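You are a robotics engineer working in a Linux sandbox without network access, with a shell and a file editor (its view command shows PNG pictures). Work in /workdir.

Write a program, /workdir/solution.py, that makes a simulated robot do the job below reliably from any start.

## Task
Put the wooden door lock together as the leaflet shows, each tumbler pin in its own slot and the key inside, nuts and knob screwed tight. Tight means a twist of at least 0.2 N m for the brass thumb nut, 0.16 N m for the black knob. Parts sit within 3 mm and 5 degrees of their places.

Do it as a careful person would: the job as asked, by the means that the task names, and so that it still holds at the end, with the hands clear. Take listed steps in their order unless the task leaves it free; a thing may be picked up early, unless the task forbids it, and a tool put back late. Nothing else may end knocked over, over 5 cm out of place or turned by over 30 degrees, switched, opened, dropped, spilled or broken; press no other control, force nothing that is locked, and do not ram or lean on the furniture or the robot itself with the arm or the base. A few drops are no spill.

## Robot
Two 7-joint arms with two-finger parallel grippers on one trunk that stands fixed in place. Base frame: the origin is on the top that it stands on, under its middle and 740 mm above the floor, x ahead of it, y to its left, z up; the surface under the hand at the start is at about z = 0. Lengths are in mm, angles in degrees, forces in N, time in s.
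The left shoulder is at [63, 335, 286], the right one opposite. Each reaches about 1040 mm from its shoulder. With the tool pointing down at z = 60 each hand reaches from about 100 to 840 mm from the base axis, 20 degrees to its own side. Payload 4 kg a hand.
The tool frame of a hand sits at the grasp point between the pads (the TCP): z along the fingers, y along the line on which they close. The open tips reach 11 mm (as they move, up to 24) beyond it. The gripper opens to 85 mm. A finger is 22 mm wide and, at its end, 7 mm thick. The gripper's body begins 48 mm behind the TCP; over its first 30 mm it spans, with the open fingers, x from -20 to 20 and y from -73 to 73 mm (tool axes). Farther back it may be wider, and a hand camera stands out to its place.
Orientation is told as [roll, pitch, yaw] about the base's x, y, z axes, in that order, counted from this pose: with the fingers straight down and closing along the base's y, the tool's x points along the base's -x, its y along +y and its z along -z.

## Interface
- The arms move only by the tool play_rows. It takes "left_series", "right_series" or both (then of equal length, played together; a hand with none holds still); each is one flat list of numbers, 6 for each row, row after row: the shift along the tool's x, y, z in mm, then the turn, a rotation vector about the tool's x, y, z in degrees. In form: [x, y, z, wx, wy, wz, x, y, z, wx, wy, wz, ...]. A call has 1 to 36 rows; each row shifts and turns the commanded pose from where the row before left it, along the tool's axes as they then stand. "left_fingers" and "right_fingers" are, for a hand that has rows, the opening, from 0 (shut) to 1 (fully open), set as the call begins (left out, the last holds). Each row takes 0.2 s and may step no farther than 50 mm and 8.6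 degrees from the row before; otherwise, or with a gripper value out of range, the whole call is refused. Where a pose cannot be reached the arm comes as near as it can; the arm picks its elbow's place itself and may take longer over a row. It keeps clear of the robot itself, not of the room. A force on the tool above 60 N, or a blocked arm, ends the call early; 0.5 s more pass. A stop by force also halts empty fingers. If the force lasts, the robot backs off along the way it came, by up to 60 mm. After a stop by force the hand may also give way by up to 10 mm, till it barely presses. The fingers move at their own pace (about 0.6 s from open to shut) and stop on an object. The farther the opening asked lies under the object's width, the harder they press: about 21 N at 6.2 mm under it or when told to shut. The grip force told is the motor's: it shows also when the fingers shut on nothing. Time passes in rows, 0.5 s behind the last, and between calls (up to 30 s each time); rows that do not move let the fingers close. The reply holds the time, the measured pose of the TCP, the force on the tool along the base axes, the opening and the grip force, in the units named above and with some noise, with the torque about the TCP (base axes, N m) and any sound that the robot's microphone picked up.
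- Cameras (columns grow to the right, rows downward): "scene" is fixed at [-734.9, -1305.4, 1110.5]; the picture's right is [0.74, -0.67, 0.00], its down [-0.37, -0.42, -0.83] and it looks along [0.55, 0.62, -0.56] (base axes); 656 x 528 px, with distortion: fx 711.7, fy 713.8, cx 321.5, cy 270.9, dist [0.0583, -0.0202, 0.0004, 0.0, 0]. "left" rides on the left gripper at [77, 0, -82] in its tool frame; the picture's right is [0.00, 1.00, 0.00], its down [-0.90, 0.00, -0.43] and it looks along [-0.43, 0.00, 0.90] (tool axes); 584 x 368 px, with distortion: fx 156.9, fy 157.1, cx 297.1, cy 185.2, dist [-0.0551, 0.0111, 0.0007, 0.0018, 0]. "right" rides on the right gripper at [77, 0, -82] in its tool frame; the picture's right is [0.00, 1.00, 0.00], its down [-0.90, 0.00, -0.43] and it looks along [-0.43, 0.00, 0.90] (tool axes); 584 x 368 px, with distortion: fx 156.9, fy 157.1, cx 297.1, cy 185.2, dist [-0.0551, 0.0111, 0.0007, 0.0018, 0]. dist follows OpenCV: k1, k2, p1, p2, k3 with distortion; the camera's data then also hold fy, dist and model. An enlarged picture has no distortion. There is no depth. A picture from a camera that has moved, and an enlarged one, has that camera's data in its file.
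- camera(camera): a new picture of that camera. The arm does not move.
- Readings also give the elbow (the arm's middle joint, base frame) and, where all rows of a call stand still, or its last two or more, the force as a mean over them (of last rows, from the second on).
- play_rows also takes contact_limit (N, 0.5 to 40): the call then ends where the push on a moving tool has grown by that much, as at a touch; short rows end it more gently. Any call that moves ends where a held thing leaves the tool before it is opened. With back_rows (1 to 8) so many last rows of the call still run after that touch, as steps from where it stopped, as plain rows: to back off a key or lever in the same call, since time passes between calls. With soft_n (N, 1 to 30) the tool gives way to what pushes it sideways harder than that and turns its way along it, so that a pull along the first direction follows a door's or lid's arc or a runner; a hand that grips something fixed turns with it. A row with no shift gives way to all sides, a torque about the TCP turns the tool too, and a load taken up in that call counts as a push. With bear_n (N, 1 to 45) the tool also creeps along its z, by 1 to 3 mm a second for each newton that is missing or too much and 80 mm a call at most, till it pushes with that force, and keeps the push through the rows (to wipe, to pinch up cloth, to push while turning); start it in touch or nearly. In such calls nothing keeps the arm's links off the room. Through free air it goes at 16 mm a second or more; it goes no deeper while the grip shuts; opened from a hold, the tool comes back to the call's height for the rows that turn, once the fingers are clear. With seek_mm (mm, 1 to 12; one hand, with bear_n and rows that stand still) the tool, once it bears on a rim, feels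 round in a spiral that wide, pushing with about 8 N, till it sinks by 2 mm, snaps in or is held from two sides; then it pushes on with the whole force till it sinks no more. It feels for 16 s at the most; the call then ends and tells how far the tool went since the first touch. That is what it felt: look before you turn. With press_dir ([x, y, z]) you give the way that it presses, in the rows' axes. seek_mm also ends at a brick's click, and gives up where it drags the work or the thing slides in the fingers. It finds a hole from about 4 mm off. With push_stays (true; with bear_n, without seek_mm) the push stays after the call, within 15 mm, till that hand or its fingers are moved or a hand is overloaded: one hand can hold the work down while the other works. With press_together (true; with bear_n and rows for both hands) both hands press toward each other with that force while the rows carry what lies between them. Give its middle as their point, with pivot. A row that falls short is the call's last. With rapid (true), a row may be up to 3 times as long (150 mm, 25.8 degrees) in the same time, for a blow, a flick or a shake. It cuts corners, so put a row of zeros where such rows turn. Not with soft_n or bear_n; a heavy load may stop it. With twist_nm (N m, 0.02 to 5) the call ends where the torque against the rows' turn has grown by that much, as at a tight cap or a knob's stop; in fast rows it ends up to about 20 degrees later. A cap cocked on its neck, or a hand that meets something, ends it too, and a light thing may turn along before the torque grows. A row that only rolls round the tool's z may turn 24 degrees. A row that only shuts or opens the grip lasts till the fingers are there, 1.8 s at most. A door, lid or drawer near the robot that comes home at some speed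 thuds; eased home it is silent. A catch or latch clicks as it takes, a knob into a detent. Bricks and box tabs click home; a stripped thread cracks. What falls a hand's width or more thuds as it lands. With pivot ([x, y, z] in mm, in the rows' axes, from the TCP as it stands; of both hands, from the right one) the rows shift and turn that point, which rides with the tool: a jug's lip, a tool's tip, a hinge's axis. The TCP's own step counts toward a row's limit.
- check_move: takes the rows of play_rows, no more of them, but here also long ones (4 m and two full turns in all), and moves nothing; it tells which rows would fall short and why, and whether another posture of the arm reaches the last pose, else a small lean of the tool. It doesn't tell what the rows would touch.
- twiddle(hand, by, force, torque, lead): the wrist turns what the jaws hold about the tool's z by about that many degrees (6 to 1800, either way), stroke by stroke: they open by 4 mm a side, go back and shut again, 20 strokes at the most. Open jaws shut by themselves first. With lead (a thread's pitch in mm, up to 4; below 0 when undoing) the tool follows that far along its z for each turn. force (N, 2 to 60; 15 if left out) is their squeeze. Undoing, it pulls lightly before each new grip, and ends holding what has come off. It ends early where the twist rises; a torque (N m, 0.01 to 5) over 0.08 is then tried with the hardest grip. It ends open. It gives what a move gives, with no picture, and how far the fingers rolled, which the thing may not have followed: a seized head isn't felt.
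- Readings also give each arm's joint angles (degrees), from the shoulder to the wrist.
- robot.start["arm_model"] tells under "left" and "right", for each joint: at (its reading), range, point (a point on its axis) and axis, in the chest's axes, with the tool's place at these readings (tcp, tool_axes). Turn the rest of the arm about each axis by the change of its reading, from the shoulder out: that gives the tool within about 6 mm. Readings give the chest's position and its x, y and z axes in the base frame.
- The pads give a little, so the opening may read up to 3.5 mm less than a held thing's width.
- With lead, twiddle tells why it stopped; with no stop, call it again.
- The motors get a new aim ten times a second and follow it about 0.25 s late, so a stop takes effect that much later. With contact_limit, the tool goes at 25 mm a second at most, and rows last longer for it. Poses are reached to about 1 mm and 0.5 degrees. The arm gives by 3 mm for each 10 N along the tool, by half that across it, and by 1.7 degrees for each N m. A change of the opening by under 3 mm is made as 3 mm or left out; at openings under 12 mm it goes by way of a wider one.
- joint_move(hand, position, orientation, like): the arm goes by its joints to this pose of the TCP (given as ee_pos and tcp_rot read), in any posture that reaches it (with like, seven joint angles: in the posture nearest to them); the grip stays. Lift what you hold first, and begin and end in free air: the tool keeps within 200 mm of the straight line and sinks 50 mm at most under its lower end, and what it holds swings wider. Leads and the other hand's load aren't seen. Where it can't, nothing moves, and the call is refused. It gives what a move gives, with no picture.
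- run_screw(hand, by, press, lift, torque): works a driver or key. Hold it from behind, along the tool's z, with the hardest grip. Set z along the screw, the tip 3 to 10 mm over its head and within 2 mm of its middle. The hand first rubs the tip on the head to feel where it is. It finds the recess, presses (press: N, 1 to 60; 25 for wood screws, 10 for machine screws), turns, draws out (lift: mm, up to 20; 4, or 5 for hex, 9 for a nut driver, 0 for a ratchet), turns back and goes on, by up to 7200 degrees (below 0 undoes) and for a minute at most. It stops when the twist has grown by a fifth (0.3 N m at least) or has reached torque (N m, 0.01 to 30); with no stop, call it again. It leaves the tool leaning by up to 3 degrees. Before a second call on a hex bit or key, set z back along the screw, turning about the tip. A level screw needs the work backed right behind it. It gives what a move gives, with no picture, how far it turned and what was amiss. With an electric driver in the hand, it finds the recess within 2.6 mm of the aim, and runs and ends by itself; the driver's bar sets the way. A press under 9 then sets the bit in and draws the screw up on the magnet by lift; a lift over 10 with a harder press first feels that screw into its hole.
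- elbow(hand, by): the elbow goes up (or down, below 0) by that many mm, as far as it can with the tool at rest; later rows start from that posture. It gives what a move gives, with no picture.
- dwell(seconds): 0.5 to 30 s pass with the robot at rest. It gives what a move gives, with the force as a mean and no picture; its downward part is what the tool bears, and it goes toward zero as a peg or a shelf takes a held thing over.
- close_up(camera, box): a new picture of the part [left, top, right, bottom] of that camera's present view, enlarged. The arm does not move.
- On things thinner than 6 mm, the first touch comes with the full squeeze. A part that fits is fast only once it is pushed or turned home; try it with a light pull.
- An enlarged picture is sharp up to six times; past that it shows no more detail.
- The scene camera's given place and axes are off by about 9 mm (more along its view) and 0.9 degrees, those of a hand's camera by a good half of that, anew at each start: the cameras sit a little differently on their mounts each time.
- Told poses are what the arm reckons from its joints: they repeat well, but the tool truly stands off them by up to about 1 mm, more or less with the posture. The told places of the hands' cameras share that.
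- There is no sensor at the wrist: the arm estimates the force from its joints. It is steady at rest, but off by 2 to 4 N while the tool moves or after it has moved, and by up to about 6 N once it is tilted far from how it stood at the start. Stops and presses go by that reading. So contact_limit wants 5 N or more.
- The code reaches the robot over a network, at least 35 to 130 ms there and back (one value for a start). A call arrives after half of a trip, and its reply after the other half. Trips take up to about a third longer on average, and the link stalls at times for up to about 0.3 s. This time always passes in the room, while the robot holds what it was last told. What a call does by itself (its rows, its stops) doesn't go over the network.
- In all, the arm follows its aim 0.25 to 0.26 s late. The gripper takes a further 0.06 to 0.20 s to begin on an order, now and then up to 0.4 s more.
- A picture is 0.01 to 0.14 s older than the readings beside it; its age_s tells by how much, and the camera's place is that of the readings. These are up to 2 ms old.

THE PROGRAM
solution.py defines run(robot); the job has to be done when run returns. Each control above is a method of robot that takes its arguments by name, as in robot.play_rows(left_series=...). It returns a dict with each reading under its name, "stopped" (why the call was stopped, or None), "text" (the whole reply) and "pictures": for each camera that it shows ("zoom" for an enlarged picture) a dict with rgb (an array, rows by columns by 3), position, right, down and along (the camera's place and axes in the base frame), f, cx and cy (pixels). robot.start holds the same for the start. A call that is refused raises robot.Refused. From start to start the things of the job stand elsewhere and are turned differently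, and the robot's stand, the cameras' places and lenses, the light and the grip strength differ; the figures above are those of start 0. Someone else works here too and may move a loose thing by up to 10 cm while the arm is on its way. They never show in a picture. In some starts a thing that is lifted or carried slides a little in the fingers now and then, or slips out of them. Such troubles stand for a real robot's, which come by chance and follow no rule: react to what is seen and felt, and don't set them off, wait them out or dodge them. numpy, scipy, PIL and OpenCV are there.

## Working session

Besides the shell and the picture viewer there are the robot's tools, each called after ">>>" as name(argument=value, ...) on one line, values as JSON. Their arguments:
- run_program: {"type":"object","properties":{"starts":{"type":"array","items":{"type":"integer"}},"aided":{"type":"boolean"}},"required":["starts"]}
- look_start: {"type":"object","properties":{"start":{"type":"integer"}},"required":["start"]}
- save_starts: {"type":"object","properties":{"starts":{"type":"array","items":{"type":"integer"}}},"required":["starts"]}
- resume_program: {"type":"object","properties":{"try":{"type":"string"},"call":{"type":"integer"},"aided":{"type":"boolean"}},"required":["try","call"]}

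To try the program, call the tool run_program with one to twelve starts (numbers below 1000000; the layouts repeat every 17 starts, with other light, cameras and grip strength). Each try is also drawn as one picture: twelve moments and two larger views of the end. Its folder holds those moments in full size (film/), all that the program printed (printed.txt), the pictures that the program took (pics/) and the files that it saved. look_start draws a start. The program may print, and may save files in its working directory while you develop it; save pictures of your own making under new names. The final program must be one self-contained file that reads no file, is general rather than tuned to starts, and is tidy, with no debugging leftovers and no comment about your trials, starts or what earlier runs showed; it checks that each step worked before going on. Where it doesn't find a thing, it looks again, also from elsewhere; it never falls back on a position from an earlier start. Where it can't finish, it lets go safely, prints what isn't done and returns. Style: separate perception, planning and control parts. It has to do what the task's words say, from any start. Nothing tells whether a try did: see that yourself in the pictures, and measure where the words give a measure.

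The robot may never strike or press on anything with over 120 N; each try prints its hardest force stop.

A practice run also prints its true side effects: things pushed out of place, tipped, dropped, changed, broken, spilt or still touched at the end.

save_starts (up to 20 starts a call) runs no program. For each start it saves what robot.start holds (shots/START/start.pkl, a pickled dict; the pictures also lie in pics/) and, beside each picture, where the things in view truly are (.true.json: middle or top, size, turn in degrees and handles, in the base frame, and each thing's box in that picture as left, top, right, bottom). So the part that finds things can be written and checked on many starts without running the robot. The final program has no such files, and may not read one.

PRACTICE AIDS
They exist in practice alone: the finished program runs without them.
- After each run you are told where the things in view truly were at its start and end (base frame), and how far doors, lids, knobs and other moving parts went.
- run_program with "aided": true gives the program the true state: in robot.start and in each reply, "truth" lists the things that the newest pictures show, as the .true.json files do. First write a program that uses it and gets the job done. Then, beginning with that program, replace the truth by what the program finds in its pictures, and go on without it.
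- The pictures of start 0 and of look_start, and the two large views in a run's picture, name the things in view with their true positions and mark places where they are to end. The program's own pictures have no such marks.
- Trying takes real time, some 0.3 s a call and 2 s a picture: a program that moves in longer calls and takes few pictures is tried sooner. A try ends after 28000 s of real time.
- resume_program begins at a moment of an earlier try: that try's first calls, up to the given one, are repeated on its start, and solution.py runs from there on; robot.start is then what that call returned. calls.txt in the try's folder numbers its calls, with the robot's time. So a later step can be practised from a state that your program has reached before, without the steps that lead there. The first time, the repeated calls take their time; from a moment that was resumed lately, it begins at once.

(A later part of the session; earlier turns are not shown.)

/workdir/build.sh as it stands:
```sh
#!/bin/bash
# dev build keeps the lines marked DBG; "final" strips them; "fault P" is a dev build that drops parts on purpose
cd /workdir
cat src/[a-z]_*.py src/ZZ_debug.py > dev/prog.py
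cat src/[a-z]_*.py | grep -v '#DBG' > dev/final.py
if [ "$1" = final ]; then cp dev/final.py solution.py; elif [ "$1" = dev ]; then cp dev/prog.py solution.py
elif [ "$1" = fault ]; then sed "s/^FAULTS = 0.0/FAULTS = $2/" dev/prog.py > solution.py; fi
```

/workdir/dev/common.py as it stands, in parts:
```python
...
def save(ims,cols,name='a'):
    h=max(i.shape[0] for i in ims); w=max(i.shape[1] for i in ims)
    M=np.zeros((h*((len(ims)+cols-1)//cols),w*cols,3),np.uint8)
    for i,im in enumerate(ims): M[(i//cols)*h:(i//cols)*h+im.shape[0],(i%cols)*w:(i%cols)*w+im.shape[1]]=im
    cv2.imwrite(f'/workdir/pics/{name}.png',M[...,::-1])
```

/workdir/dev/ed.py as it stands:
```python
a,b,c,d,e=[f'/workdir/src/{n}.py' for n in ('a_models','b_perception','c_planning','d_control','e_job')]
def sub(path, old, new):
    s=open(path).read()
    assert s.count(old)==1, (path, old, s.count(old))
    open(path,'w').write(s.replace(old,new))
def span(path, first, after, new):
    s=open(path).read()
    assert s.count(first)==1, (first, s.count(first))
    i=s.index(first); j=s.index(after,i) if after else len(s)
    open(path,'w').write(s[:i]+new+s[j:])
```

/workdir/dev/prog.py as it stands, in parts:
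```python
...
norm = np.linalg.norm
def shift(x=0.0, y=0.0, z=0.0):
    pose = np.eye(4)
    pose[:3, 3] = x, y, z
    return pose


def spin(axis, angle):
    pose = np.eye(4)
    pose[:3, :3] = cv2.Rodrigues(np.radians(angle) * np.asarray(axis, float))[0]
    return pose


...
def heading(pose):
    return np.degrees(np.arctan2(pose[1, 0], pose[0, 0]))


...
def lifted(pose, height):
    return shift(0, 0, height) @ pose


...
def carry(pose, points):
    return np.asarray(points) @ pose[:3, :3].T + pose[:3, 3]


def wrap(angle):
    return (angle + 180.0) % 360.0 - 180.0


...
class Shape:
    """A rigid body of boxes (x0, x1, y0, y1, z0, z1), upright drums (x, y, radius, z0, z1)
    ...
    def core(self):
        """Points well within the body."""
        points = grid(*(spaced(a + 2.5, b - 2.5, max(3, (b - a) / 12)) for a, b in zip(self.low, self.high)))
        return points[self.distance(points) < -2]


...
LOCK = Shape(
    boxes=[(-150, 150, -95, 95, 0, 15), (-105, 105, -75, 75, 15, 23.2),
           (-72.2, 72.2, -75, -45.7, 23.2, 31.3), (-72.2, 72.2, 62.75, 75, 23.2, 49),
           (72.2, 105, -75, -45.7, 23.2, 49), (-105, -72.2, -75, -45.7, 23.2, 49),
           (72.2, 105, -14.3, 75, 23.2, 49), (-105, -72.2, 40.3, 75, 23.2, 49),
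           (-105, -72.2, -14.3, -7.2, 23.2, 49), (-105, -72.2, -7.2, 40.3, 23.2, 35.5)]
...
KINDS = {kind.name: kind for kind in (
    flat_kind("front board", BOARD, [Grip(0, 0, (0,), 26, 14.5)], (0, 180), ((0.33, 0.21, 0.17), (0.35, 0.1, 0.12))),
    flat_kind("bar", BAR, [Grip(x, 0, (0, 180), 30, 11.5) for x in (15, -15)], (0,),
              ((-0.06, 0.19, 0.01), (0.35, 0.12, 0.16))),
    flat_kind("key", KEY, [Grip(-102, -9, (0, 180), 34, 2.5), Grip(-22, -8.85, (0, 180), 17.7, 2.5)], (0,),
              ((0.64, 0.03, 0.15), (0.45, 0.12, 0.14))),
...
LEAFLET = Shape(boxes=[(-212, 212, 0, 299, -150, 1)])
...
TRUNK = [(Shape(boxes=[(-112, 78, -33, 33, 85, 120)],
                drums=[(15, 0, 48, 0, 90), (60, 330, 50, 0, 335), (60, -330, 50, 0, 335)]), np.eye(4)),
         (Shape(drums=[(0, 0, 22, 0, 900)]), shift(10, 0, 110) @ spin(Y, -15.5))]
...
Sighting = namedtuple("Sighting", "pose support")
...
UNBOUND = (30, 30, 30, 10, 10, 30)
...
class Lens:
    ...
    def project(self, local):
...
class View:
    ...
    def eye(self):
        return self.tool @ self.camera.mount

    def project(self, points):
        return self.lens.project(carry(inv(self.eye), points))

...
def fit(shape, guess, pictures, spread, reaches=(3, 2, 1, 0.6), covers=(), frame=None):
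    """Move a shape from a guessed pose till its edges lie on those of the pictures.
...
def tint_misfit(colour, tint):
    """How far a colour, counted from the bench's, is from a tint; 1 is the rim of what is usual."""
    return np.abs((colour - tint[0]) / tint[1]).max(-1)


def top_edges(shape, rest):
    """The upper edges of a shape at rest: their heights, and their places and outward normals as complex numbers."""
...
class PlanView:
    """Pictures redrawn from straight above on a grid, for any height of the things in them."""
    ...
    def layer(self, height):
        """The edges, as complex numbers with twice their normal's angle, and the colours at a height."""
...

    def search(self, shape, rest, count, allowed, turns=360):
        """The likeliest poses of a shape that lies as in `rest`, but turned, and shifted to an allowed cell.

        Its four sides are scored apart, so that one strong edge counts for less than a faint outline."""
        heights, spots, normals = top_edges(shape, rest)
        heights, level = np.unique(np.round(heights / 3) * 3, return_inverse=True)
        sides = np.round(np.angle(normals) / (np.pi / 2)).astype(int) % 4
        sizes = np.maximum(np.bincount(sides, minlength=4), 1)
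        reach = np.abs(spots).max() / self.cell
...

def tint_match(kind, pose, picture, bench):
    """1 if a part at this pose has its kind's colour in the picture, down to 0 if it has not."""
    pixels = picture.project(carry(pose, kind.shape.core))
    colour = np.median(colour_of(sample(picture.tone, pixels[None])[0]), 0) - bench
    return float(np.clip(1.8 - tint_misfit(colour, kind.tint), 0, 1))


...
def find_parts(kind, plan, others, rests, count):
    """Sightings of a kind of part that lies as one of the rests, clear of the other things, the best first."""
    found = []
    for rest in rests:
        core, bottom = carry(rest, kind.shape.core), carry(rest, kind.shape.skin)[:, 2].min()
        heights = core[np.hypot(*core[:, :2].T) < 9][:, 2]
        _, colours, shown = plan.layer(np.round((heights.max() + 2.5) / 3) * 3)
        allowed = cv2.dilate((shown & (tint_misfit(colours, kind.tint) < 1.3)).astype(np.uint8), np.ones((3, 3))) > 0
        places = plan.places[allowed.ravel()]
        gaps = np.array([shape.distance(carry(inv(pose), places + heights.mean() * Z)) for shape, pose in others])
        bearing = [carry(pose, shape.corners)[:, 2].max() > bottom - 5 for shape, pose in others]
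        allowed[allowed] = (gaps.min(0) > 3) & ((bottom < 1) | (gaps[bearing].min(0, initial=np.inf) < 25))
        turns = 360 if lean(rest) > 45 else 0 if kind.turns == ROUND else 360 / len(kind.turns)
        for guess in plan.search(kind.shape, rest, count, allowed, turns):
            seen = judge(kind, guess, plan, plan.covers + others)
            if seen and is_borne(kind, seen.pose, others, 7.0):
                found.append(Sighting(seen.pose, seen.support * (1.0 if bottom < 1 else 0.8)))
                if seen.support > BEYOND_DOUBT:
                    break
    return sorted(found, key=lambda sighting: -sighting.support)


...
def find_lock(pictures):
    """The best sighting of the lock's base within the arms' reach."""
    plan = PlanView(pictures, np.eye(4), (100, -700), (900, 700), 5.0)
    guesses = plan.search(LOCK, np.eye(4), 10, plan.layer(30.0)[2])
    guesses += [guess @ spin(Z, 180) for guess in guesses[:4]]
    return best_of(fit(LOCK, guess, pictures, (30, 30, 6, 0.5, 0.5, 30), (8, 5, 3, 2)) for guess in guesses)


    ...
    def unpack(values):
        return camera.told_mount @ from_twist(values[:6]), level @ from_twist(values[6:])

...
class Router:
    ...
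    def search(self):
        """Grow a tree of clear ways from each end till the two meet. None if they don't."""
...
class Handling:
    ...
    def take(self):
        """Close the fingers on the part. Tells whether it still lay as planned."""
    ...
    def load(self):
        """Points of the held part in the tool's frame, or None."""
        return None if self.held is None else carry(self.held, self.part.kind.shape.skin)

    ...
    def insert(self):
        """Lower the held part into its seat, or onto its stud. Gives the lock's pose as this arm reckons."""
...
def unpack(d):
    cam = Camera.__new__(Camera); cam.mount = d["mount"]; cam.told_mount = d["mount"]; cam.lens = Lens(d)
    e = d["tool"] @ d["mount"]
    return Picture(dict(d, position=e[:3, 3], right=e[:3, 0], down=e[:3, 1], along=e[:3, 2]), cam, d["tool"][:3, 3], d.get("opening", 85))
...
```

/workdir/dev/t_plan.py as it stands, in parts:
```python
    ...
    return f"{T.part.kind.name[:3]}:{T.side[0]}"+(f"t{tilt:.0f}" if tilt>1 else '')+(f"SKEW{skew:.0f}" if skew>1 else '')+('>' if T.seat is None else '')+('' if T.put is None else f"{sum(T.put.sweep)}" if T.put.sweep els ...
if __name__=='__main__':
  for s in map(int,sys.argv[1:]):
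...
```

>>> run_program(starts=[0,20,22,25,28,32], aided=true)

```text
start 0: the program ran to its end; ended at 1857 s after 1032 calls; force stops 0; side effects: none; picture: runs/022_start0/film.png
truly, at the start (base frame, mm): notched sliding bar middle [447.0, 275.0, 18.0], turned 3.0 degrees; red tumbler pin middle [469.0, 53.0, 12.0], turned -162.0 degrees; cream tumbler pin middle [180.0, 76.0, 12.0], turned 168.0 degrees; black tumbler pin middle [366.0, 193.0, 12.0], turned 105.0 degrees; yellow tumbler pin middle [500.0, -41.0, 12.0], turned -51.0 degrees; toothed wooden key middle [295.0, -24.0, 6.0], turned 4.0 degrees; lock front board middle [216.0, -513.0, 15.0], turned -59.0 degrees; brass thumb nut middle [489.0, -383.0, 7.0], turned -28.0 degrees; brass thumb nut middle [498.0, -466.0, 7.0], turned -67.0 degrees; brass thumb nut middle [498.0, -239.0, 7.0], turned -20.0 degrees; brass thumb nut middle [185.0, -256.0, 7.0], turned 135.0 degrees; black knob middle [207.0, 239.0, 16.0], turned 56.0 degrees; lock leaflet middle [678.0, -223.0, 133.0], turned -89.0 degrees
truly, at the end (base frame, mm): notched sliding bar middle [315.0, -255.0, 42.0], turned -90.0 degrees; red tumbler pin middle [359.0, -195.0, 36.0], turned -90.0 degrees; cream tumbler pin middle [360.0, -225.0, 36.0], turned -90.0 degrees; black tumbler pin middle [359.0, -255.0, 36.0], turned -90.0 degrees; yellow tumbler pin middle [359.0, -285.0, 36.0], turned -90.0 degrees; toothed wooden key middle [357.0, -190.0, 42.0], turned -90.0 degrees; lock front board middle [345.0, -240.0, 64.0], turned 90.0 degrees; brass thumb nut middle [571.0, -221.0, 13.0], turned -178.0 degrees; brass thumb nut middle [286.0, -328.0, 69.0], turned -67.0 degrees; brass thumb nut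 middle [404.0, -152.0, 69.0], turned -88.0 degrees; brass thumb nut middle [404.0, -328.0, 69.0], turned 46.0 degrees; black knob middle [207.0, 239.0, 16.0], turned 56.0 degrees
Trying again: INJECTED drop.
Trying again: INJECTED drop.
Trying again: INJECTED drop.
Trying again: INJECTED drop.
Trying again: INJECTED drop.
Trying again: the left arm was stopped: stopped in row 5 (left hand): the held thing left the tool; the commanded pose is now the measured one.
Trying again: INJECTED drop.
Trying again: INJECTED drop.
Trying again: no hand gets at the nut.
Trying again: no hand gets at the nut.
Trying again: no hand gets at the nut.
Trying again: no hand gets at the nut.
Trying again: no hand gets at the nut.
Trying again: no hand gets at the nut.
Trying again: no hand gets at the nut.
Trying again: no hand gets at the nut.
Trying again: no hand gets at the nut.
Trying again: no hand gets at the nut.
Trying again: no hand gets at the nut.
Trying again: no hand gets at the nut.
Trying again: no hand gets at the nut.
Trying again: no hand gets at the nut.
Given up: the nut won't go in its place. Not in place: nut, knob.

start 20: the program ran to its end; ended at 1996 s after 1059 calls; force stops 0; side effects: none; picture: runs/022_start20/film.png
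truly, at the start (base frame, mm): notched sliding bar middle [427.0, 316.0, 18.0], turned -1.0 degrees; red tumbler pin middle [156.0, 236.0, 12.0], turned 22.0 degrees; cream tumbler pin middle [584.0, 196.0, 12.0], turned 136.0 degrees; black tumbler pin middle [409.0, 368.0, 12.0], turned 102.0 degrees; yellow tumbler pin middle [304.0, 167.0, 12.0], turned 57.0 degrees; toothed wooden key middle [251.0, 60.0, 6.0], turned -2.0 degrees; lock front board middle [388.0, -462.0, 15.0], turned -53.0 degrees; brass thumb nut middle [493.0, -201.0, 7.0], turned -48.0 degrees; brass thumb nut middle [222.0, -182.0, 7.0], turned 26.0 degrees; brass thumb nut middle [509.0, -145.0, 7.0], turned 81.0 degrees; brass thumb nut middle [559.0, -388.0, 7.0], turned -132.0 degrees; black knob middle [234.0, 347.0, 16.0], turned 136.0 degrees; lock leaflet middle [657.0, -104.0, 133.0], turned -91.0 degrees
truly, at the end (base frame, mm): notched sliding bar middle [309.0, -152.0, 39.0], turned -90.0 degrees; red tumbler pin middle [156.0, 236.0, 12.0], turned 22.0 degrees; cream tumbler pin middle [584.0, 196.0, 12.0], turned 136.0 degrees; black tumbler pin middle [409.0, 368.0, 12.0], turned 102.0 degrees; yellow tumbler pin middle [304.0, 167.0, 12.0], turned 57.0 degrees; toothed wooden key middle [251.0, 60.0, 6.0], turned -2.0 degrees; lock front board middle [388.0, -462.0, 15.0], turned -53.0 degrees; brass thumb nut middle [493.0, -201.0, 7.0], turned -48.0 degrees; brass thumb nut middle [222.0, -182.0, 7.0], turned 26.0 degrees; brass thumb nut middle [509.0, -145.0, 7.0], turned 81.0 degrees; brass thumb nut middle [559.0, -388.0, 7.0], turned -132.0 degrees; black knob middle [234.0, 347.0, 16.0], turned 136.0 degrees; louvre slat middle [320.0, -760.0, 30.0], turned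 76.0 degrees
Trying again: INJECTED drop.
Trying again: the bar has been moved.
Trying again: the bar has been moved.
Trying again: the bar is nowhere to be seen.
Trying again: the bar has been moved.
Trying again: the fingers didn't close on the bar.
Trying again: the fingers didn't close on the bar.
Trying again: the bar isn't where it was.
Trying again: the bar has been moved.
Trying again: the bar has been moved.
Trying again: the bar has been moved.
Trying again: the bar has been moved.
Given up: the bar won't go in its place. Not in place: bar, red pin, cream pin, black pin, yellow pin, key, front board, nut, nut, nut, nut, knob.

start 22: the program ran to its end; ended at 5048 s after 2704 calls; force stops 0; side effects: none; picture: runs/022_start22/film.png
truly, at the start (base frame, mm): notched sliding bar middle [149.0, 89.0, 18.0], turned 90.0 degrees; red tumbler pin middle [299.0, 38.0, 12.0], turned -176.0 degrees; cream tumbler pin middle [222.0, -42.0, 12.0], turned -23.0 degrees; black tumbler pin middle [384.0, -185.0, 12.0], turned 50.0 degrees; yellow tumbler pin middle [296.0, 134.0, 12.0], turned -24.0 degrees; toothed wooden key middle [379.0, 18.0, 6.0], turned 99.0 degrees; lock front board middle [926.0, -121.0, 15.0], turned -6.0 degrees; brass thumb nut middle [625.0, 109.0, 7.0], turned -5.0 degrees; brass thumb nut middle [896.0, 214.0, 7.0], turned -31.0 degrees; brass thumb nut middle [559.0, 143.0, 7.0], turned -66.0 degrees; brass thumb nut middle [638.0, -153.0, 7.0], turned 159.0 degrees; black knob middle [-12.0, 121.0, 16.0], turned 67.0 degrees; lock leaflet middle [557.0, 312.0, 133.0], turned -2.0 degrees
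truly, at the end (base frame, mm): notched sliding bar middle [604.0, -35.0, 42.0], turned 0.0 degrees; red tumbler pin middle [545.0, 10.0, 36.0], turned 0.0 degrees; cream tumbler pin middle [575.0, 10.0, 36.0], turned 0.0 degrees; black tumbler pin middle [605.0, 9.0, 36.0], turned 0.0 degrees; yellow tumbler pin middle [635.0, 11.0, 36.0], turned 0.0 degrees; toothed wooden key middle [542.0, 6.0, 42.0], turned 0.0 degrees; lock front board middle [833.0, 7.0, 39.0], turned -37.0 degrees; brass thumb nut middle [625.0, 109.0, 7.0], turned -5.0 degrees; brass thumb nut middle [896.0, 214.0, 7.0], turned -31.0 degrees; brass thumb nut middle [559.0, 143.0, 7.0], turned -66.0 degrees; brass thumb nut middle [638.0, -153.0, 7.0], turned 159.0 degrees; black knob middle [-12.0, 121.0, 16.0], turned 67.0 degrees; lock leaflet middle [557.0, 312.0, 133.0], turned -2.0 degrees
Trying again: the left arm was stopped: stopped in row 5 (left hand): the held thing left the tool; the commanded pose is now the measured one.
Trying again: INJECTED drop.
Trying again: INJECTED drop.
Trying again: the left arm was stopped: stopped (left hand): the held thing left the tool; the commanded pose is now the measured one.
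Trying again: INJECTED drop.
Trying again: INJECTED drop.
Trying again: INJECTED drop.
Trying again: the front board is nowhere to be seen.
Trying again: the front board is nowhere to be seen.
Trying again: the front board is nowhere to be seen.
Trying again: the front board is nowhere to be seen.
Trying again: the front board is nowhere to be seen.
Trying again: the front board is nowhere to be seen.
Trying again: the front board is nowhere to be seen.
Trying again: the front board is nowhere to be seen.
Trying again: the front board is nowhere to be seen.
Trying again: the front board is nowhere to be seen.
Trying again: the front board is nowhere to be seen.
Trying again: the front board is nowhere to be seen.
Trying again: the front board is nowhere to be seen.
Given up: the front board won't go in its place. Not in place: front board, nut, nut, nut, nut, knob.

start 25: the program ran to its end; ended at 4523 s after 2034 calls; force stops 0; side effects: none; picture: runs/022_start25/film.png
truly, at the start (base frame, mm): notched sliding bar middle [136.0, 50.0, 18.0], turned 91.0 degrees; red tumbler pin middle [411.0, 80.0, 12.0], turned 175.0 degrees; cream tumbler pin middle [321.0, 107.0, 12.0], turned -114.0 degrees; black tumbler pin middle [354.0, 3.0, 12.0], turned -106.0 degrees; yellow tumbler pin middle [218.0, 45.0, 12.0], turned 178.0 degrees; toothed wooden key middle [398.0, -163.0, 6.0], turned -70.0 degrees; lock front board middle [928.0, -18.0, 15.0], turned -5.0 degrees; brass thumb nut middle [762.0, 223.0, 7.0], turned -66.0 degrees; brass thumb nut middle [476.0, 145.0, 7.0], turned 28.0 degrees; brass thumb nut middle [849.0, 172.0, 7.0], turned -128.0 degrees; brass thumb nut middle [712.0, -181.0, 7.0], turned 176.0 degrees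; black knob middle [168.0, -133.0, 16.0], turned 79.0 degrees; lock leaflet middle [516.0, 324.0, 133.0], turned -2.0 degrees
truly, at the end (base frame, mm): notched sliding bar middle [293.0, 91.0, 25.0], turned 21.0 degrees; red tumbler pin middle [411.0, 80.0, 12.0], turned 175.0 degrees; cream tumbler pin middle [323.0, 101.0, 12.0], turned -127.0 degrees; black tumbler pin middle [354.0, 3.0, 12.0], turned -106.0 degrees; yellow tumbler pin middle [188.0, 75.0, 12.0], turned 125.0 degrees; toothed wooden key middle [398.0, -163.0, 6.0], turned -70.0 degrees; lock front board middle [928.0, -18.0, 15.0], turned -5.0 degrees; brass thumb nut middle [762.0, 223.0, 7.0], turned -66.0 degrees; brass thumb nut middle [476.0, 145.0, 7.0], turned 28.0 degrees; brass thumb nut middle [849.0, 172.0, 7.0], turned -128.0 degrees; brass thumb nut middle [712.0, -181.0, 7.0], turned 176.0 degrees; black knob middle [168.0, -133.0, 16.0], turned 79.0 degrees; lock leaflet middle [517.0, 327.0, 133.0], turned -2.0 degrees
Trying again: INJECTED drop.
Trying again: the bar is nowhere to be seen.
Trying again: the bar is nowhere to be seen.
Trying again: the bar is nowhere to be seen.
Trying again: the bar is nowhere to be seen.
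Trying again: the bar is nowhere to be seen.
Trying again: the right arm finds no clear way.
Trying again: the bar is nowhere to be seen.
Trying again: the bar is nowhere to be seen.
Trying again: the bar is nowhere to be seen.
Trying again: the bar is nowhere to be seen.
Trying again: the bar is nowhere to be seen.
Trying again: the bar is nowhere to be seen.
Trying again: the bar is nowhere to be seen.
Given up: the bar won't go in its place. Not in place: bar, red pin, cream pin, black pin, yellow pin, key, front board, nut, nut, nut, nut, knob.

start 28: the program ran to its end; ended at 4009 s after 1999 calls; force stops 0; side effects: none; picture: runs/022_start28/film.png
truly, at the start (base frame, mm): notched sliding bar middle [419.0, 335.0, 18.0], turned -13.0 degrees; red tumbler pin middle [218.0, -156.0, 12.0], turned -153.0 degrees; cream tumbler pin middle [386.0, 101.0, 12.0], turned -67.0 degrees; black tumbler pin middle [131.0, 201.0, 12.0], turned 126.0 degrees; yellow tumbler pin middle [506.0, 110.0, 12.0], turned 18.0 degrees; toothed wooden key middle [518.0, -124.0, 6.0], turned -89.0 degrees; lock front board middle [294.0, -569.0, 15.0], turned 124.0 degrees; brass thumb nut middle [196.0, -269.0, 7.0], turned -143.0 degrees; brass thumb nut middle [500.0, -345.0, 7.0], turned -16.0 degrees; brass thumb nut middle [459.0, -510.0, 7.0], turned 25.0 degrees; brass thumb nut middle [650.0, -470.0, 7.0], turned 167.0 degrees; black knob middle [218.0, 102.0, 16.0], turned 177.0 degrees; lock leaflet middle [670.0, -166.0, 133.0], turned -93.0 degrees; cover bead middle [345.0, -731.0, 6.0], turned 0.0 degrees; cover bead middle [345.0, -795.0, 6.0], turned 0.0 degrees
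truly, at the end (base frame, mm): notched sliding bar middle [415.0, 302.0, 15.0], turned -7.0 degrees; red tumbler pin middle [218.0, -156.0, 12.0], turned -153.0 degrees; cream tumbler pin middle [386.0, 101.0, 12.0], turned -67.0 degrees; black tumbler pin middle [131.0, 201.0, 12.0], turned 126.0 degrees; yellow tumbler pin middle [506.0, 110.0, 12.0], turned 18.0 degrees; toothed wooden key middle [518.0, -124.0, 6.0], turned -89.0 degrees; lock front board middle [294.0, -569.0, 15.0], turned 124.0 degrees; brass thumb nut middle [196.0, -269.0, 7.0], turned -143.0 degrees; brass thumb nut middle [500.0, -345.0, 7.0], turned -16.0 degrees; brass thumb nut middle [459.0, -510.0, 7.0], turned 25.0 degrees; brass thumb nut middle [650.0, -470.0, 7.0], turned 167.0 degrees; black knob middle [218.0, 102.0, 16.0], turned 177.0 degrees
Trying again: the left arm was stopped: stopped in row 5 (left hand): the held thing left the tool; the commanded pose is now the measured one.
Trying again: the left arm was stopped: stopped in row 5 (left hand): the held thing left the tool; the commanded pose is now the measured one.
Trying again: the bar isn't where it was.
Trying again: the bar is nowhere to be seen.
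Trying again: the bar isn't where it was.
Trying again: the bar isn't where it was.
Trying again: the bar is nowhere to be seen.
Trying again: the bar is nowhere to be seen.
Trying again: the bar isn't where it was.
Trying again: the bar is nowhere to be seen.
Trying again: the bar isn't where it was.
Trying again: the bar is nowhere to be seen.
Trying again: the bar isn't where it was.
Trying again: the bar is nowhere to be seen.
Given up: the bar won't go in its place. Not in place: bar, red pin, cream pin, black pin, yellow pin, key, front board, nut, nut, nut, nut, knob.

start 32: the program ran to its end; ended at 4204 s after 1922 calls; force stops 0; side effects: none; picture: runs/022_start32/film.png
truly, at the start (base frame, mm): notched sliding bar middle [274.0, 706.0, 18.0], turned -88.0 degrees; red tumbler pin middle [564.0, 598.0, 12.0], turned 176.0 degrees; cream tumbler pin middle [180.0, 613.0, 12.0], turned -9.0 degrees; black tumbler pin middle [362.0, 817.0, 12.0], turned -27.0 degrees; yellow tumbler pin middle [452.0, 856.0, 12.0], turned -137.0 degrees; toothed wooden key middle [386.0, 486.0, 6.0], turned 167.0 degrees; lock front board middle [186.0, 0.0, 15.0], turned -118.0 degrees; brass thumb nut middle [480.0, 312.0, 7.0], turned 110.0 degrees; brass thumb nut middle [484.0, 176.0, 7.0], turned 54.0 degrees; brass thumb nut middle [479.0, 18.0, 7.0], turned 120.0 degrees; brass thumb nut middle [515.0, -48.0, 7.0], turned -134.0 degrees; black knob middle [413.0, 694.0, 16.0], turned 115.0 degrees; cover bead middle [345.0, -231.0, 6.0], turned 0.0 degrees
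truly, at the end (base frame, mm): notched sliding bar middle [356.0, 286.0, 55.0], turned -88.0 degrees; red tumbler pin middle [564.0, 598.0, 12.0], turned 176.0 degrees; cream tumbler pin middle [180.0, 613.0, 12.0], turned -9.0 degrees; black tumbler pin middle [362.0, 817.0, 12.0], turned -27.0 degrees; yellow tumbler pin middle [452.0, 856.0, 12.0], turned -137.0 degrees; toothed wooden key middle [386.0, 486.0, 6.0], turned 167.0 degrees; lock front board middle [186.0, 0.0, 15.0], turned -118.0 degrees; brass thumb nut middle [480.0, 312.0, 7.0], turned 110.0 degrees; brass thumb nut middle [484.0, 176.0, 7.0], turned 54.0 degrees; brass thumb nut middle [479.0, 18.0, 7.0], turned 120.0 degrees; brass thumb nut middle [515.0, -48.0, 7.0], turned -134.0 degrees; black knob middle [413.0, 694.0, 16.0], turned 115.0 degrees; louvre slat middle [320.0, -360.0, 30.0], turned 76.0 degrees; louvre slat middle [320.0, -390.0, 30.0], turned 76.0 degrees; louvre slat middle [320.0, -420.0, 30.0], turned 76.0 degrees; louvre slat middle [320.0, -450.0, 30.0], turned 76.0 degrees
Trying again: INJECTED drop.
Trying again: the bar is nowhere to be seen.
Trying again: the bar is nowhere to be seen.
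Trying again: the bar is nowhere to be seen.
Trying again: the bar is nowhere to be seen.
Trying again: the bar isn't where it was.
Trying again: the bar is nowhere to be seen.
Trying again: the bar is nowhere to be seen.
Trying again: the bar is nowhere to be seen.
Trying again: the bar is nowhere to be seen.
Trying again: the bar is nowhere to be seen.
Trying again: the bar is nowhere to be seen.
Trying again: the bar is nowhere to be seen.
Trying again: the bar is nowhere to be seen.
Given up: the bar won't go in its place. Not in place: bar, red pin, cream pin, black pin, yellow pin, key, front board, nut, nut, nut, nut, knob.
```

```bash
cd /workdir; for d in runs/022_*; do echo "== $d"; grep -E "SETBACK|HUNT|PLAN" $d/log.txt | awk '/nowhere/{n++} n<1' | tail -n 40 | grep -B3 -A2 -E "HUNT" | cut -c1-200 | tail -7; done; cat dev/v.py; ls runs/022_start0/film | head -20
```

```text
== runs/022_start0
  935.4 #535 SETBACK INJECTED drop [429.60 -168.20 127.40 | 158.54 37.21 -10.42] 0.0
  941.0 #545 HUNT nut [544.52 -182.59 0.02 | -0.01 0.01 0.01] 1.0 [{'centre': [544.0, -183.0, 7.0], 'yaw': -47.0, 'tilt': 0, 'foot_top_z': [0.0, 14.0]}]
  941.0 #545 PLAN nut right  tilt 0.0 (0, np.float64(35.5), [120, 120]) 17.94 45.5
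  981.6 #558 SETBACK INJECTED drop [445.30 -213.90 134.20 | 167.01 30.71 21.53] 0.0
 1011.2 #579 HUNT nut [571.72 -213.79 12.83 | 67.77 70.27 -67.74] 0.93 [{'centre': [544.0, -183.0, 7.0], 'yaw': -47.0, 'tilt': 0, 'foot_top_z': [0.0, 14.0]}]
 1011.2 #579 PLAN nut right  tilt 0.0 (0, np.float64(35.5), [120, 120]) 19.15 45.5
 1206.8 #677 PLAN nut right  tilt 12.0 (12, np.float64(35.5), [84, 84]) 28.47 45.5
== runs/022_start20
  517.4 #261 HUNT bar [315.20 -151.74 30.39 | 2.19 -1.72 -90.21] 0.56 [{'centre': [309.0, -152.0, 39.0], 'yaw': -92.0, 'tilt': 90, 'foot_top_z': [24.0, 54.0]}]
  577.7 #282 HUNT bar 0.0 0.0 [{'centre': [309.0, -152.0, 39.0], 'yaw': -92.0, 'tilt': 90, 'foot_top_z': [24.0, 54.0]}]
  583.4 #284 HUNT bar 0.0 0.0 [{'centre': [309.0, -152.0, 39.0], 'yaw': -92.0, 'tilt': 90, 'foot_top_z': [24.0, 54.0]}]
  592.2 #293 HUNT bar [282.76 -48.85 61.34 | -6.15 -7.97 88.35] 0.41 [{'centre': [309.0, -152.0, 39.0], 'yaw': -92.0, 'tilt': 90, 'foot_top_z': [24.0, 54.0]}]
  647.8 #323 HUNT bar [316.48 -151.87 29.83 | 3.71 3.48 88.35] 0.59 [{'centre': [309.0, -152.0, 39.0], 'yaw': -92.0, 'tilt': 90, 'foot_top_z': [24.0, 54.0]}]
  699.0 #346 HUNT bar [290.84 -624.21 0.38 | -0.11 0.28 179.87] 0.39 [{'centre': [309.0, -152.0, 39.0], 'yaw': -92.0, 'tilt': 90, 'foot_top_z': [24.0, 54.0]}]
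  762.6 #381 HUNT bar [315.04 -151.71 29.48 | 6.91 6.17 88.17] 0.6 [{'centre': [309.0, -152.0, 39.0], 'yaw': -92.0, 'tilt': 90, 'foot_top_z': [24.0, 54.0]}]
== runs/022_start22
 1044.2 #575 HUNT front board [743.94 3.78 17.29 | -2.10 -1.89 109.20] 0.25 [{'centre': [833.0, 7.0, 39.0], 'yaw': -37.0, 'tilt': 19, 'foot_top_z': [0.0, 77.0]}]
 1049.9 #578 HUNT front board [821.65 8.53 -0.10 | 0.03 0.14 143.05] 0.21 [{'centre': [833.0, 7.0, 39.0], 'yaw': -37.0, 'tilt': 19, 'foot_top_z': [0.0, 77.0]}]
 1087.3 #603 HUNT front board [561.69 -23.33 56.26 | 2.01 3.34 -0.36] 0.43 [{'centre': [833.0, 7.0, 39.0], 'yaw': -37.0, 'tilt': 19, 'foot_top_z': [0.0, 77.0]}]
 1140.0 #624 HUNT front board [828.59 3.25 0.36 | -0.03 -0.09 143.24] 0.18 [{'centre': [833.0, 7.0, 39.0], 'yaw': -37.0, 'tilt': 19, 'foot_top_z': [0.0, 77.0]}]
 1145.7 #626 HUNT front board 0.0 0.0 [{'centre': [833.0, 7.0, 39.0], 'yaw': -37.0, 'tilt': 19, 'foot_top_z': [0.0, 77.0]}]
 1148.7 #628 HUNT front board 0.0 0.0 [{'centre': [833.0, 7.0, 39.0], 'yaw': -37.0, 'tilt': 19, 'foot_top_z': [0.0, 77.0]}]
 1185.3 #653 HUNT front board [550.63 -17.83 48.70 | -0.51 -8.18 179.69] 0.33 [{'centre': [833.0, 7.0, 39.0], 'yaw': -37.0, 'tilt': 19, 'foot_top_z': [0.0, 77.0]}]
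== runs/022_start25
  215.5 #100 HUNT bar [1068.70 58.03 -0.77 | 0.47 0.30 -89.62] 0.37 [{'centre': [293.0, 91.0, 25.0], 'yaw': 21.0, 'tilt': 86, 'foot_top_z': [0.0, 51.0]}]
  224.6 #108 HUNT bar [510.33 69.87 56.68 | 0.04 11.05 172.80] 0.38 [{'centre': [293.0, 91.0, 25.0], 'yaw': 21.0, 'tilt': 86, 'foot_top_z': [0.0, 51.0]}]
  279.1 #131 HUNT bar [507.79 35.70 58.27 | -1.25 4.64 -2.37] 0.32 [{'centre': [293.0, 91.0, 25.0], 'yaw': 21.0, 'tilt': 86, 'foot_top_z': [0.0, 51.0]}]
  356.8 #163 HUNT bar [519.72 59.32 44.11 | -3.39 -3.07 169.89] 0.31 [{'centre': [293.0, 91.0, 25.0], 'yaw': 21.0, 'tilt': 86, 'foot_top_z': [0.0, 51.0]}]
  416.9 #190 HUNT bar [642.70 -66.21 50.86 | 1.15 2.28 0.10] 0.37 [{'centre': [293.0, 91.0, 25.0], 'yaw': 21.0, 'tilt': 86, 'foot_top_z': [0.0, 51.0]}]
  467.8 #210 HUNT bar [323.32 87.18 0.06 | -0.04 -0.01 -172.88] 0.19 [{'centre': [293.0, 91.0, 25.0], 'yaw': 21.0, 'tilt': 86, 'foot_top_z': [0.0, 51.0]}]
  520.1 #240 HUNT bar [572.46 56.49 62.28 | -11.32 13.61 -177.59] 0.39 [{'centre': [293.0, 91.0, 25.0], 'yaw': 21.0, 'tilt': 86, 'foot_top_z': [0.0, 51.0]}]
== runs/022_start28
  490.5 #250 HUNT bar [416.31 308.85 5.42 | 10.24 -0.63 -6.82] 0.44 [{'centre': [415.0, 302.0, 15.0], 'yaw': -7.0, 'tilt': 90, 'foot_top_z': [0.0, 30.0]}]
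  554.7 #278 HUNT bar [286.50 -146.98 50.11 | 5.02 0.21 89.68] 0.43 [{'centre': [415.0, 302.0, 15.0], 'yaw': -7.0, 'tilt': 90, 'foot_top_z': [0.0, 30.0]}]
  602.2 #300 HUNT bar [417.62 306.17 -0.03 | -0.03 -0.02 -6.83] 0.35 [{'centre': [415.0, 302.0, 15.0], 'yaw': -7.0, 'tilt': 90, 'foot_top_z': [0.0, 30.0]}]
  607.6 #306 HUNT bar [444.41 303.56 -0.40 | -0.09 0.02 -6.96] 0.31 [{'centre': [415.0, 302.0, 15.0], 'yaw': -7.0, 'tilt': 90, 'foot_top_z': [0.0, 30.0]}]
  613.1 #309 HUNT bar [558.33 289.20 0.13 | 0.03 0.10 172.66] 0.22 [{'centre': [415.0, 302.0, 15.0], 'yaw': -7.0, 'tilt': 90, 'foot_top_z': [0.0, 30.0]}]
  617.5 #315 HUNT bar [389.22 310.33 -0.21 | -0.03 -0.06 -6.68] 0.35 [{'centre': [415.0, 302.0, 15.0], 'yaw': -7.0, 'tilt': 90, 'foot_top_z': [0.0, 30.0]}]
  672.1 #343 HUNT bar [292.33 -147.44 67.80 | 14.41 5.28 88.68] 0.41 [{'centre': [415.0, 302.0, 15.0], 'yaw': -7.0, 'tilt': 90, 'foot_top_z': [0.0, 30.0]}]
== runs/022_start32
   88.2 #38 PLAN bar left  tilt 0.0 (0, 40, None) 6.59 50
  141.1 #52 SETBACK INJECTED drop [340.60 269.60 165.20 | -121.23 -122.03 1.18] 0.0
  181.2 #80 HUNT bar [354.03 314.54 43.83 | 9.97 17.57 91.08] 0.41 [{'centre': [356.0, 286.0, 55.0], 'yaw': -88.0, 'tilt': 146, 'foot_top_z': [21.0, 89.0]}]
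  266.5 #126 HUNT bar [390.10 357.61 53.18 | 14.94 5.62 -85.71] 0.52 [{'centre': [356.0, 286.0, 55.0], 'yaw': -88.0, 'tilt': 146, 'foot_top_z': [21.0, 89.0]}]
  359.0 #172 HUNT bar [390.29 336.40 50.91 | -0.32 -2.55 -87.24] 0.44 [{'centre': [356.0, 286.0, 55.0], 'yaw': -88.0, 'tilt': 146, 'foot_top_z': [21.0, 89.0]}]
  410.4 #192 HUNT bar [263.57 167.29 52.40 | 1.33 1.39 -89.77] 0.29 [{'centre': [356.0, 286.0, 55.0], 'yaw': -88.0, 'tilt': 146, 'foot_top_z': [21.0, 89.0]}]
  475.1 #225 HUNT bar [395.58 284.43 51.48 | 3.64 -3.68 -87.67] 0.47 [{'centre': [356.0, 286.0, 55.0], 'yaw': -88.0, 'tilt': 146, 'foot_top_z': [21.0, 89.0]}]
from common import *
# usage: v.py run_folder cols numbers...
run=sys.argv[1]; ims=[]
for n in sys.argv[3:]:
    f=glob.glob(f'/workdir/runs/{run}/k/{int(n):03d}_*')[0]; d=pickle.load(open(f,'rb'))
    for p in map(unpack,d['pictures']):
        sh=KINDS[d['kind']].shape if 'kind' in d else LOCK
        im=overlay(p,[(sh,d['pose'],(0,255,0))]) if d.get('pose') is not None else p.rgb.copy()
        cv2.putText(im,f.split('/')[-1][:-4],(5,15),0,0.5,(255,255,0),1); ims.append(im)
save(ims,int(sys.argv[2]))
00_0s.png
01_46s.png
02_129s.png
03_191s.png
04_277s.png
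05_442s.png
06_615s.png
07_941s.png
08_1112s.png
09_1299s.png
10_1599s.png
11_1857s.png
```

```bash
cd /workdir/dev; cat > t_first.py <<'EOF'
from common import *
ims=[]
for run,t in (('022_start20','bar'),('022_start25','bar'),('022_start32','bar'),('022_start28','bar'),('022_start22','front board'),('022_start0','nut')):
    L=open(f'/workdir/runs/{run}/log.txt').read().split('\n')
    idx=[i for i,l in enumerate(L) if 'SETBACK' in l and ('INJ' in l or 'left the tool' in l)][-1]
    k=next(l for l in L[idx:] if 'kept' in l and 'wide' in l).split()[-1]
    d=pickle.load(open(f'/workdir/runs/{run}/k/{k}.pkl','rb')); P=[unpack(p) for p in d['pictures']]; print(run,L[idx][:60],k,len(P),d['place'])
    if len(P)>1:
        plan=[p for p in P]; tr=[x for x in d['truth'] if t in x['name']]
        c=np.array(tr[0]['centre']) if tr and t!='nut' else np.array([571,-221,13.]); P=sorted(P,key=lambda p:norm(p.project(c[None])[0]-p.lens.size/2))
    ims.append(P[0].rgb)
save(ims,3)
EOF
python3 t_first.py
```

```text
022_start20   154.1 #58 SETBACK INJECTED drop [323.50 -130.60 163.60 | 1 005_wide 4 [ 323.5 -130.6  163.6]
022_start25   137.6 #53 SETBACK INJECTED drop [345.80 91.50 192.30 | -15 005_wide 4 [345.8  91.5 192.3]
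022_start32   141.1 #52 SETBACK INJECTED drop [340.60 269.60 165.20 | -1 005_wide 4 [340.6 269.6 165.2]
022_start28   159.2 #68 SETBACK the left arm was stopped: stopped in row 010_wide 4 [433.1 323.1 100.6]
022_start22   819.1 #461 SETBACK INJECTED drop [692.60 -38.50 179.10 | 1 134_wide 4 [692.6 -38.5 179.2]
022_start0   981.6 #558 SETBACK INJECTED drop [445.30 -213.90 134.20 |  150_wide 4 [ 445.2 -213.9  134.1]
```

View /workdir/pics/a.png

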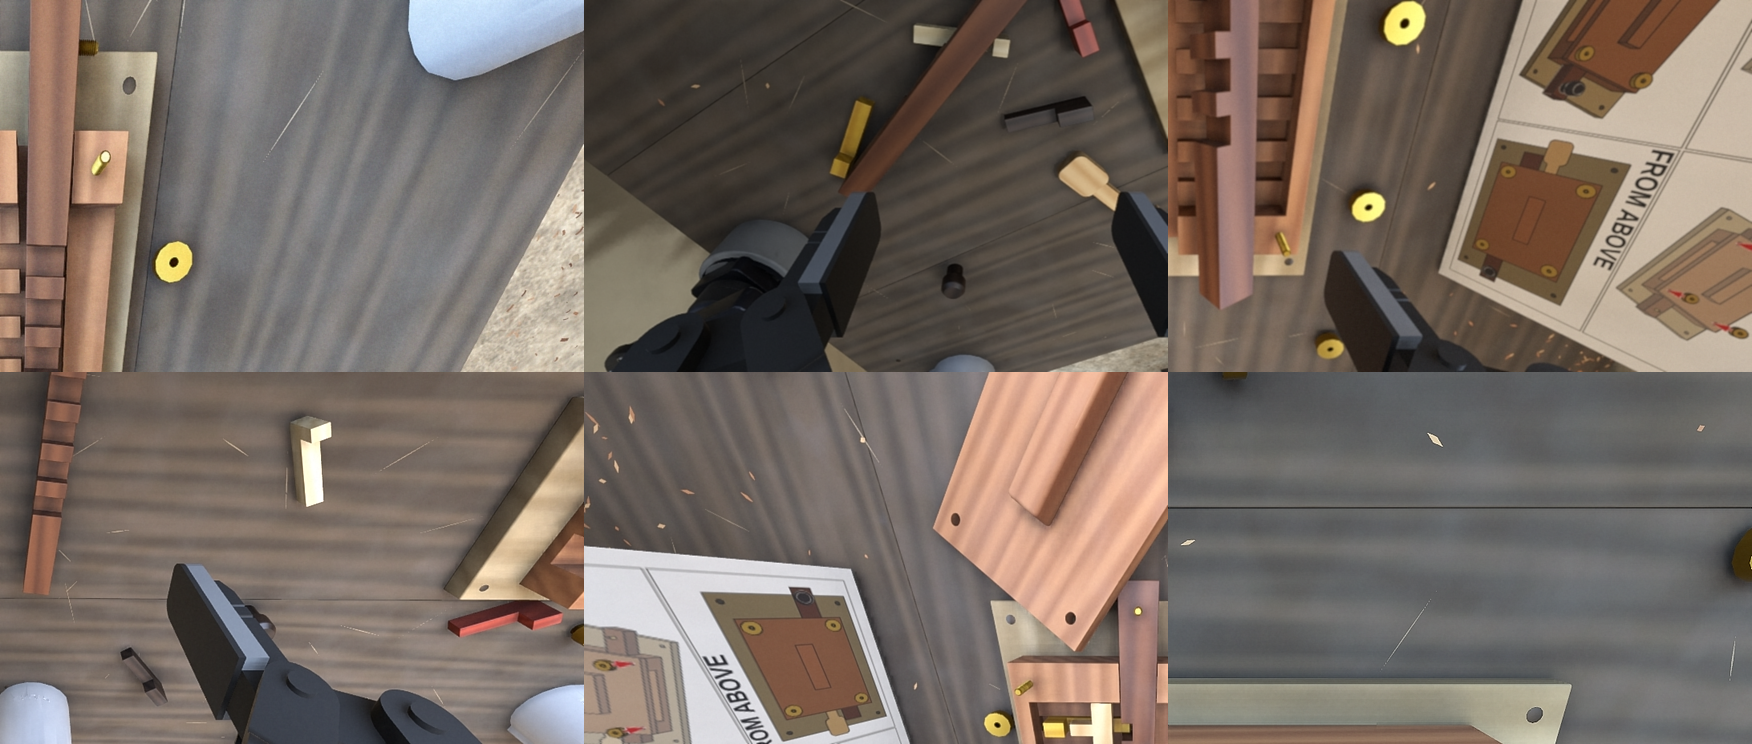

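```bash
cd /workdir; python3 - <<'EOF'
import sys; sys.path.insert(0,'/workdir/dev')
from ed import *
span(b,'''    def search(self, shape, rest, count, allowed, turns=360):''','''def tint_match''','''    def search(self, shape, rest, count, allowed, turns=360, slack=1):
        """The likeliest poses of a shape that lies as in `rest`, but turned, and shifted to an allowed cell.

        Its four sides are scored apart, so that one strong edge counts for less than a faint outline.
        With more slack, the search goes in wider steps and takes edges that fit less well."""
        heights, spots, normals = top_edges(shape, rest)
        heights, level = np.unique(np.round(heights / 3 / slack) * 3 * slack, return_inverse=True)
        sides = np.round(np.angle(normals) / (np.pi / 2)) % 4 == np.arange(4)[:, None]
        sizes, reach = np.maximum(sides.sum(1), 1), np.abs(spots).max() / self.cell
        pad = int(reach) + 2
        stack = np.pad([self.spread(height, slack) for height in heights], ((0, 0), (pad, pad), (pad, pad)))
        rows, columns = slack * np.array(np.nonzero(allowed[::slack, ::slack]))
        starts = (rows + pad) * stack.shape[2] + columns + pad
        yaws = np.arange(0, max(turns, 1), 360 / np.ceil(4 * reach / slack if turns else 1))
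        scores = np.zeros((len(yaws), len(starts)), np.float32)
        for score, turn in zip(scores, np.exp(1j * np.radians(yaws))):
            at = np.round(spots * turn / self.cell)
            offsets = ((level * stack.shape[1] + at.real) * stack.shape[2] + at.imag).astype(int)
            weights = (sides / sizes[:, None] * np.conj(normals * turn) ** 2).astype(np.complex64)
            means = np.einsum("ij,jk->ik", weights, stack.take(offsets[:, None] + starts)).real
            score[:] = np.exp(np.average(np.log(np.maximum(means, 0) + 0.02), 0, np.sqrt(sizes)))
        leads = []
        while len(leads) < count and scores.size and scores.max() > 0.035:
            yaw, cell = np.unravel_index(scores.argmax(), scores.shape)
            place = self.low + self.cell * np.array([rows[cell], columns[cell]])
            leads.append(Sighting(self.frame @ shift(*place) @ spin(Z, yaws[yaw]) @ rest, scores.max()))
            near = np.hypot(rows - rows[cell], columns - columns[cell]) * self.cell < max(10, shape.radius / 8)
            scores[np.ix_(np.abs(wrap(yaws - yaws[yaw])) < 20, near)] = 0
        return leads

    def spread(self, height, slack):
        edges = self.layer(height)[0]
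        if slack == 1:
            return edges
        if (height, slack) not in self.layers:
            self.layers[height, slack] = (slack * (cv2.GaussianBlur(edges.real, (0, 0), 0.6 * slack) + 1j * cv2.GaussianBlur(edges.imag, (0, 0), 0.6 * slack))).astype(np.complex64)
        return self.layers[height, slack]


''')
sub(b,"for guess in plan.search(kind.shape, rest, count, allowed, turns):","for guess, _ in plan.search(kind.shape, rest, count, allowed, turns):")
sub(b,"guesses = plan.search(LOCK, np.eye(4), 10, plan.layer(30.0)[2])","guesses = [lead.pose for lead in plan.search(LOCK, np.eye(4), 10, plan.layer(30.0)[2])]")
EOF
./build.sh; cd dev; cat > t_tumble.py <<'EOF'
from common import *
import prog
WORD={"front board": "front board", "bar": "sliding bar", "key": "key", "nut": "nut", "knob": "knob"}
def load_wide(f):
    d=pickle.load(open(f,'rb')); P=[unpack(p) for p in d['pictures']]; kind=KINDS[d['kind']]
    covers=[]
    for b,dr,p in d['others']:
        s=next((s for s in [LOCK,LEAFLET]+[k.shape for k in KINDS.values()]+[t[0] for t in TRUNK] if s.boxes.shape==b.shape and s.drums.shape==dr.shape and np.allclose(s.boxes,b) and np.allclose(s.drums,dr)),None) or Shape(b.reshape(-1,6),dr)
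        covers.append((s,p))
    w=WORD.get(kind.name,kind.name.replace(' pin',' tumbler'))
    return d,P,kind,covers,[t for t in d['truth'] or [] if w in t['name']]
def tumbles(shape):
    k=np.arange(1500)+0.5; z=1-2*k/1500; a=k*2.39996; U=np.r_[np.eye(3)[::-1],-np.eye(3),np.c_[np.sqrt(1-z*z)*np.cos(a),np.sqrt(1-z*z)*np.sin(a),z]]
    C=shape.corners-shape.middle; H=U@C.T; kept=[]
    for i in np.argsort(np.ptp(H,axis=1)):
        if np.ptp(H[i])<115 and all(U[i]@U[j]<np.cos(np.radians(24)) or np.abs(H[i]-H[j]).max()>20 for j in kept): kept.append(i)
    out=[]
    for u in U[kept]:
        R=np.eye(4); R[:3,:3]=Rotation.align_vectors([Z],[u])[0].as_matrix(); out.append(R@shift(*-shape.core.mean(0)))
    return out
if __name__=='__main__':
  print({k:len(tumbles(v.shape)) for k,v in KINDS.items()})
  for f in sys.argv[1:]:
    d,P,kind,covers,T=load_wide(f'/workdir/runs/{f}_wide.pkl'); shape=kind.shape
    half=d['reach']+shape.radius; centre=shift(*d['place'][:2]); t0=time.time()
    plan=PlanView(P,centre,(-half,-half),(half,half),2.0,covers); leads=[]; n=0
    near=(norm(plan.places[:,:2]-d['place'][:2],axis=1)<d['reach']).reshape(plan.size)
    for att in tumbles(shape):
        low=-carry(att,shape.skin)[:,2].min()
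        for h in np.arange(low+4,85,18):
            _,col,shown=plan.layer(np.round((h+8)/6)*6)
            allowed=near&(cv2.dilate((shown&(tint_misfit(col,kind.tint)<1.3)).astype(np.uint8),np.ones((3,3)))>0)
            leads+=plan.search(shape,lifted(att,h),2,allowed,360,2); n+=1
    leads.sort(key=lambda s:-s.support); t1=time.time()
    res=[]
    for i,(g,sc) in enumerate(leads[:60]):
        s=fit(shape,g,P,UNBOUND,(8,5,3,1.5,0.7),covers,shift(*carry(g,shape.core).mean(0))); res.append((s.support,i,sc,s.pose))
    print(f,n,'hyp',round(t1-t0),round(time.time()-t1),'s truth',[(t['centre'],t['yaw'],t['tilt']) for t in T], 'cells',allowed.sum()//4)
    for sup,i,sc,p in sorted(res,key=lambda r:-r[0])[:5]: print('   %.2f rank %d sc %.2f'%(sup,i,sc),carry(p,shape.middle).round(),'yaw %.0f tilt %.0f'%(heading(p),np.degrees(np.arccos(p[2,2]))))
EOF
export OMP_NUM_THREADS=1 OPENBLAS_NUM_THREADS=1; (python3 t_tumble.py 022_start20/k/005 022_start25/k/005 022_start22/k/134 > /tmp/r0 2>&1 & python3 t_tumble.py 022_start32/k/005 022_start28/k/010 > /tmp/r1 2>&1; wait); cat /tmp/r0 /tmp/r1
```

```text
{'front board': 29, 'bar': 45, 'key': 46, 'yellow pin': 53, 'red pin': 53, 'cream pin': 53, 'black pin': 53, 'nut': 54, 'knob': 52}
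022_start20/k/005 136 hyp 42 6 s truth [([309.0, -152.0, 39.0], -92.0, 90)] cells 2013
   0.79 rank 58 sc 0.53 [ 309. -152.   39.] yaw -92 tilt 91
   0.78 rank 12 sc 0.63 [ 309. -152.   39.] yaw -92 tilt 91
   0.77 rank 14 sc 0.63 [ 321. -150.   40.] yaw -92 tilt 89
   0.71 rank 52 sc 0.54 [ 321. -152.   54.] yaw -92 tilt 89
   0.70 rank 34 sc 0.57 [ 321. -155.   57.] yaw -92 tilt 89
022_start25/k/005 136 hyp 30 8 s truth [([293.0, 91.0, 25.0], 21.0, 86)] cells 1074
   0.95 rank 3 sc 0.51 [293.  90.  26.] yaw 21 tilt 93
   0.83 rank 26 sc 0.44 [293.  88.  25.] yaw 21 tilt 99
   0.82 rank 15 sc 0.46 [293.  88.  25.] yaw 21 tilt 99
   0.79 rank 38 sc 0.41 [294.  88.  25.] yaw 21 tilt 99
   0.79 rank 11 sc 0.47 [293.  88.  25.] yaw 21 tilt 99
022_start22/k/134 83 hyp 22 6 s truth [([833.0, 7.0, 39.0], -37.0, 19)] cells 1961
   0.49 rank 31 sc 0.39 [777.   5.  44.] yaw 88 tilt 166
   0.43 rank 7 sc 0.44 [603. -15.  46.] yaw 3 tilt 165
   0.42 rank 1 sc 0.51 [592. -23.  53.] yaw 0 tilt 13
   0.41 rank 35 sc 0.39 [833.   7.  41.] yaw -39 tilt 10
   0.41 rank 5 sc 0.46 [772.  12.  55.] yaw 89 tilt 167
{'front board': 29, 'bar': 45, 'key': 46, 'yellow pin': 53, 'red pin': 53, 'cream pin': 53, 'black pin': 53, 'nut': 54, 'knob': 52}
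022_start32/k/005 136 hyp 42 6 s truth [([356.0, 286.0, 55.0], -88.0, 146)] cells 2093
   0.64 rank 35 sc 0.52 [299. 306.  63.] yaw -90 tilt 99
   0.51 rank 0 sc 0.80 [279. 244.  28.] yaw -93 tilt 72
   0.48 rank 46 sc 0.51 [288. 178.  82.] yaw 89 tilt 161
   0.43 rank 20 sc 0.55 [285. 235.  53.] yaw 89 tilt 81
   0.43 rank 56 sc 0.50 [289. 362.  87.] yaw -86 tilt 21
022_start28/k/010 136 hyp 18 7 s truth [([415.0, 302.0, 15.0], -7.0, 90)] cells 475
   0.98 rank 57 sc 0.42 [415. 302.  15.] yaw -7 tilt 88
   0.98 rank 17 sc 0.50 [415. 302.  15.] yaw -7 tilt 88
   0.77 rank 5 sc 0.57 [415. 303.  15.] yaw -7 tilt 91
   0.73 rank 39 sc 0.45 [415. 300.  16.] yaw -7 tilt 82
   0.66 rank 52 sc 0.43 [414. 302.  18.] yaw 173 tilt 88
```

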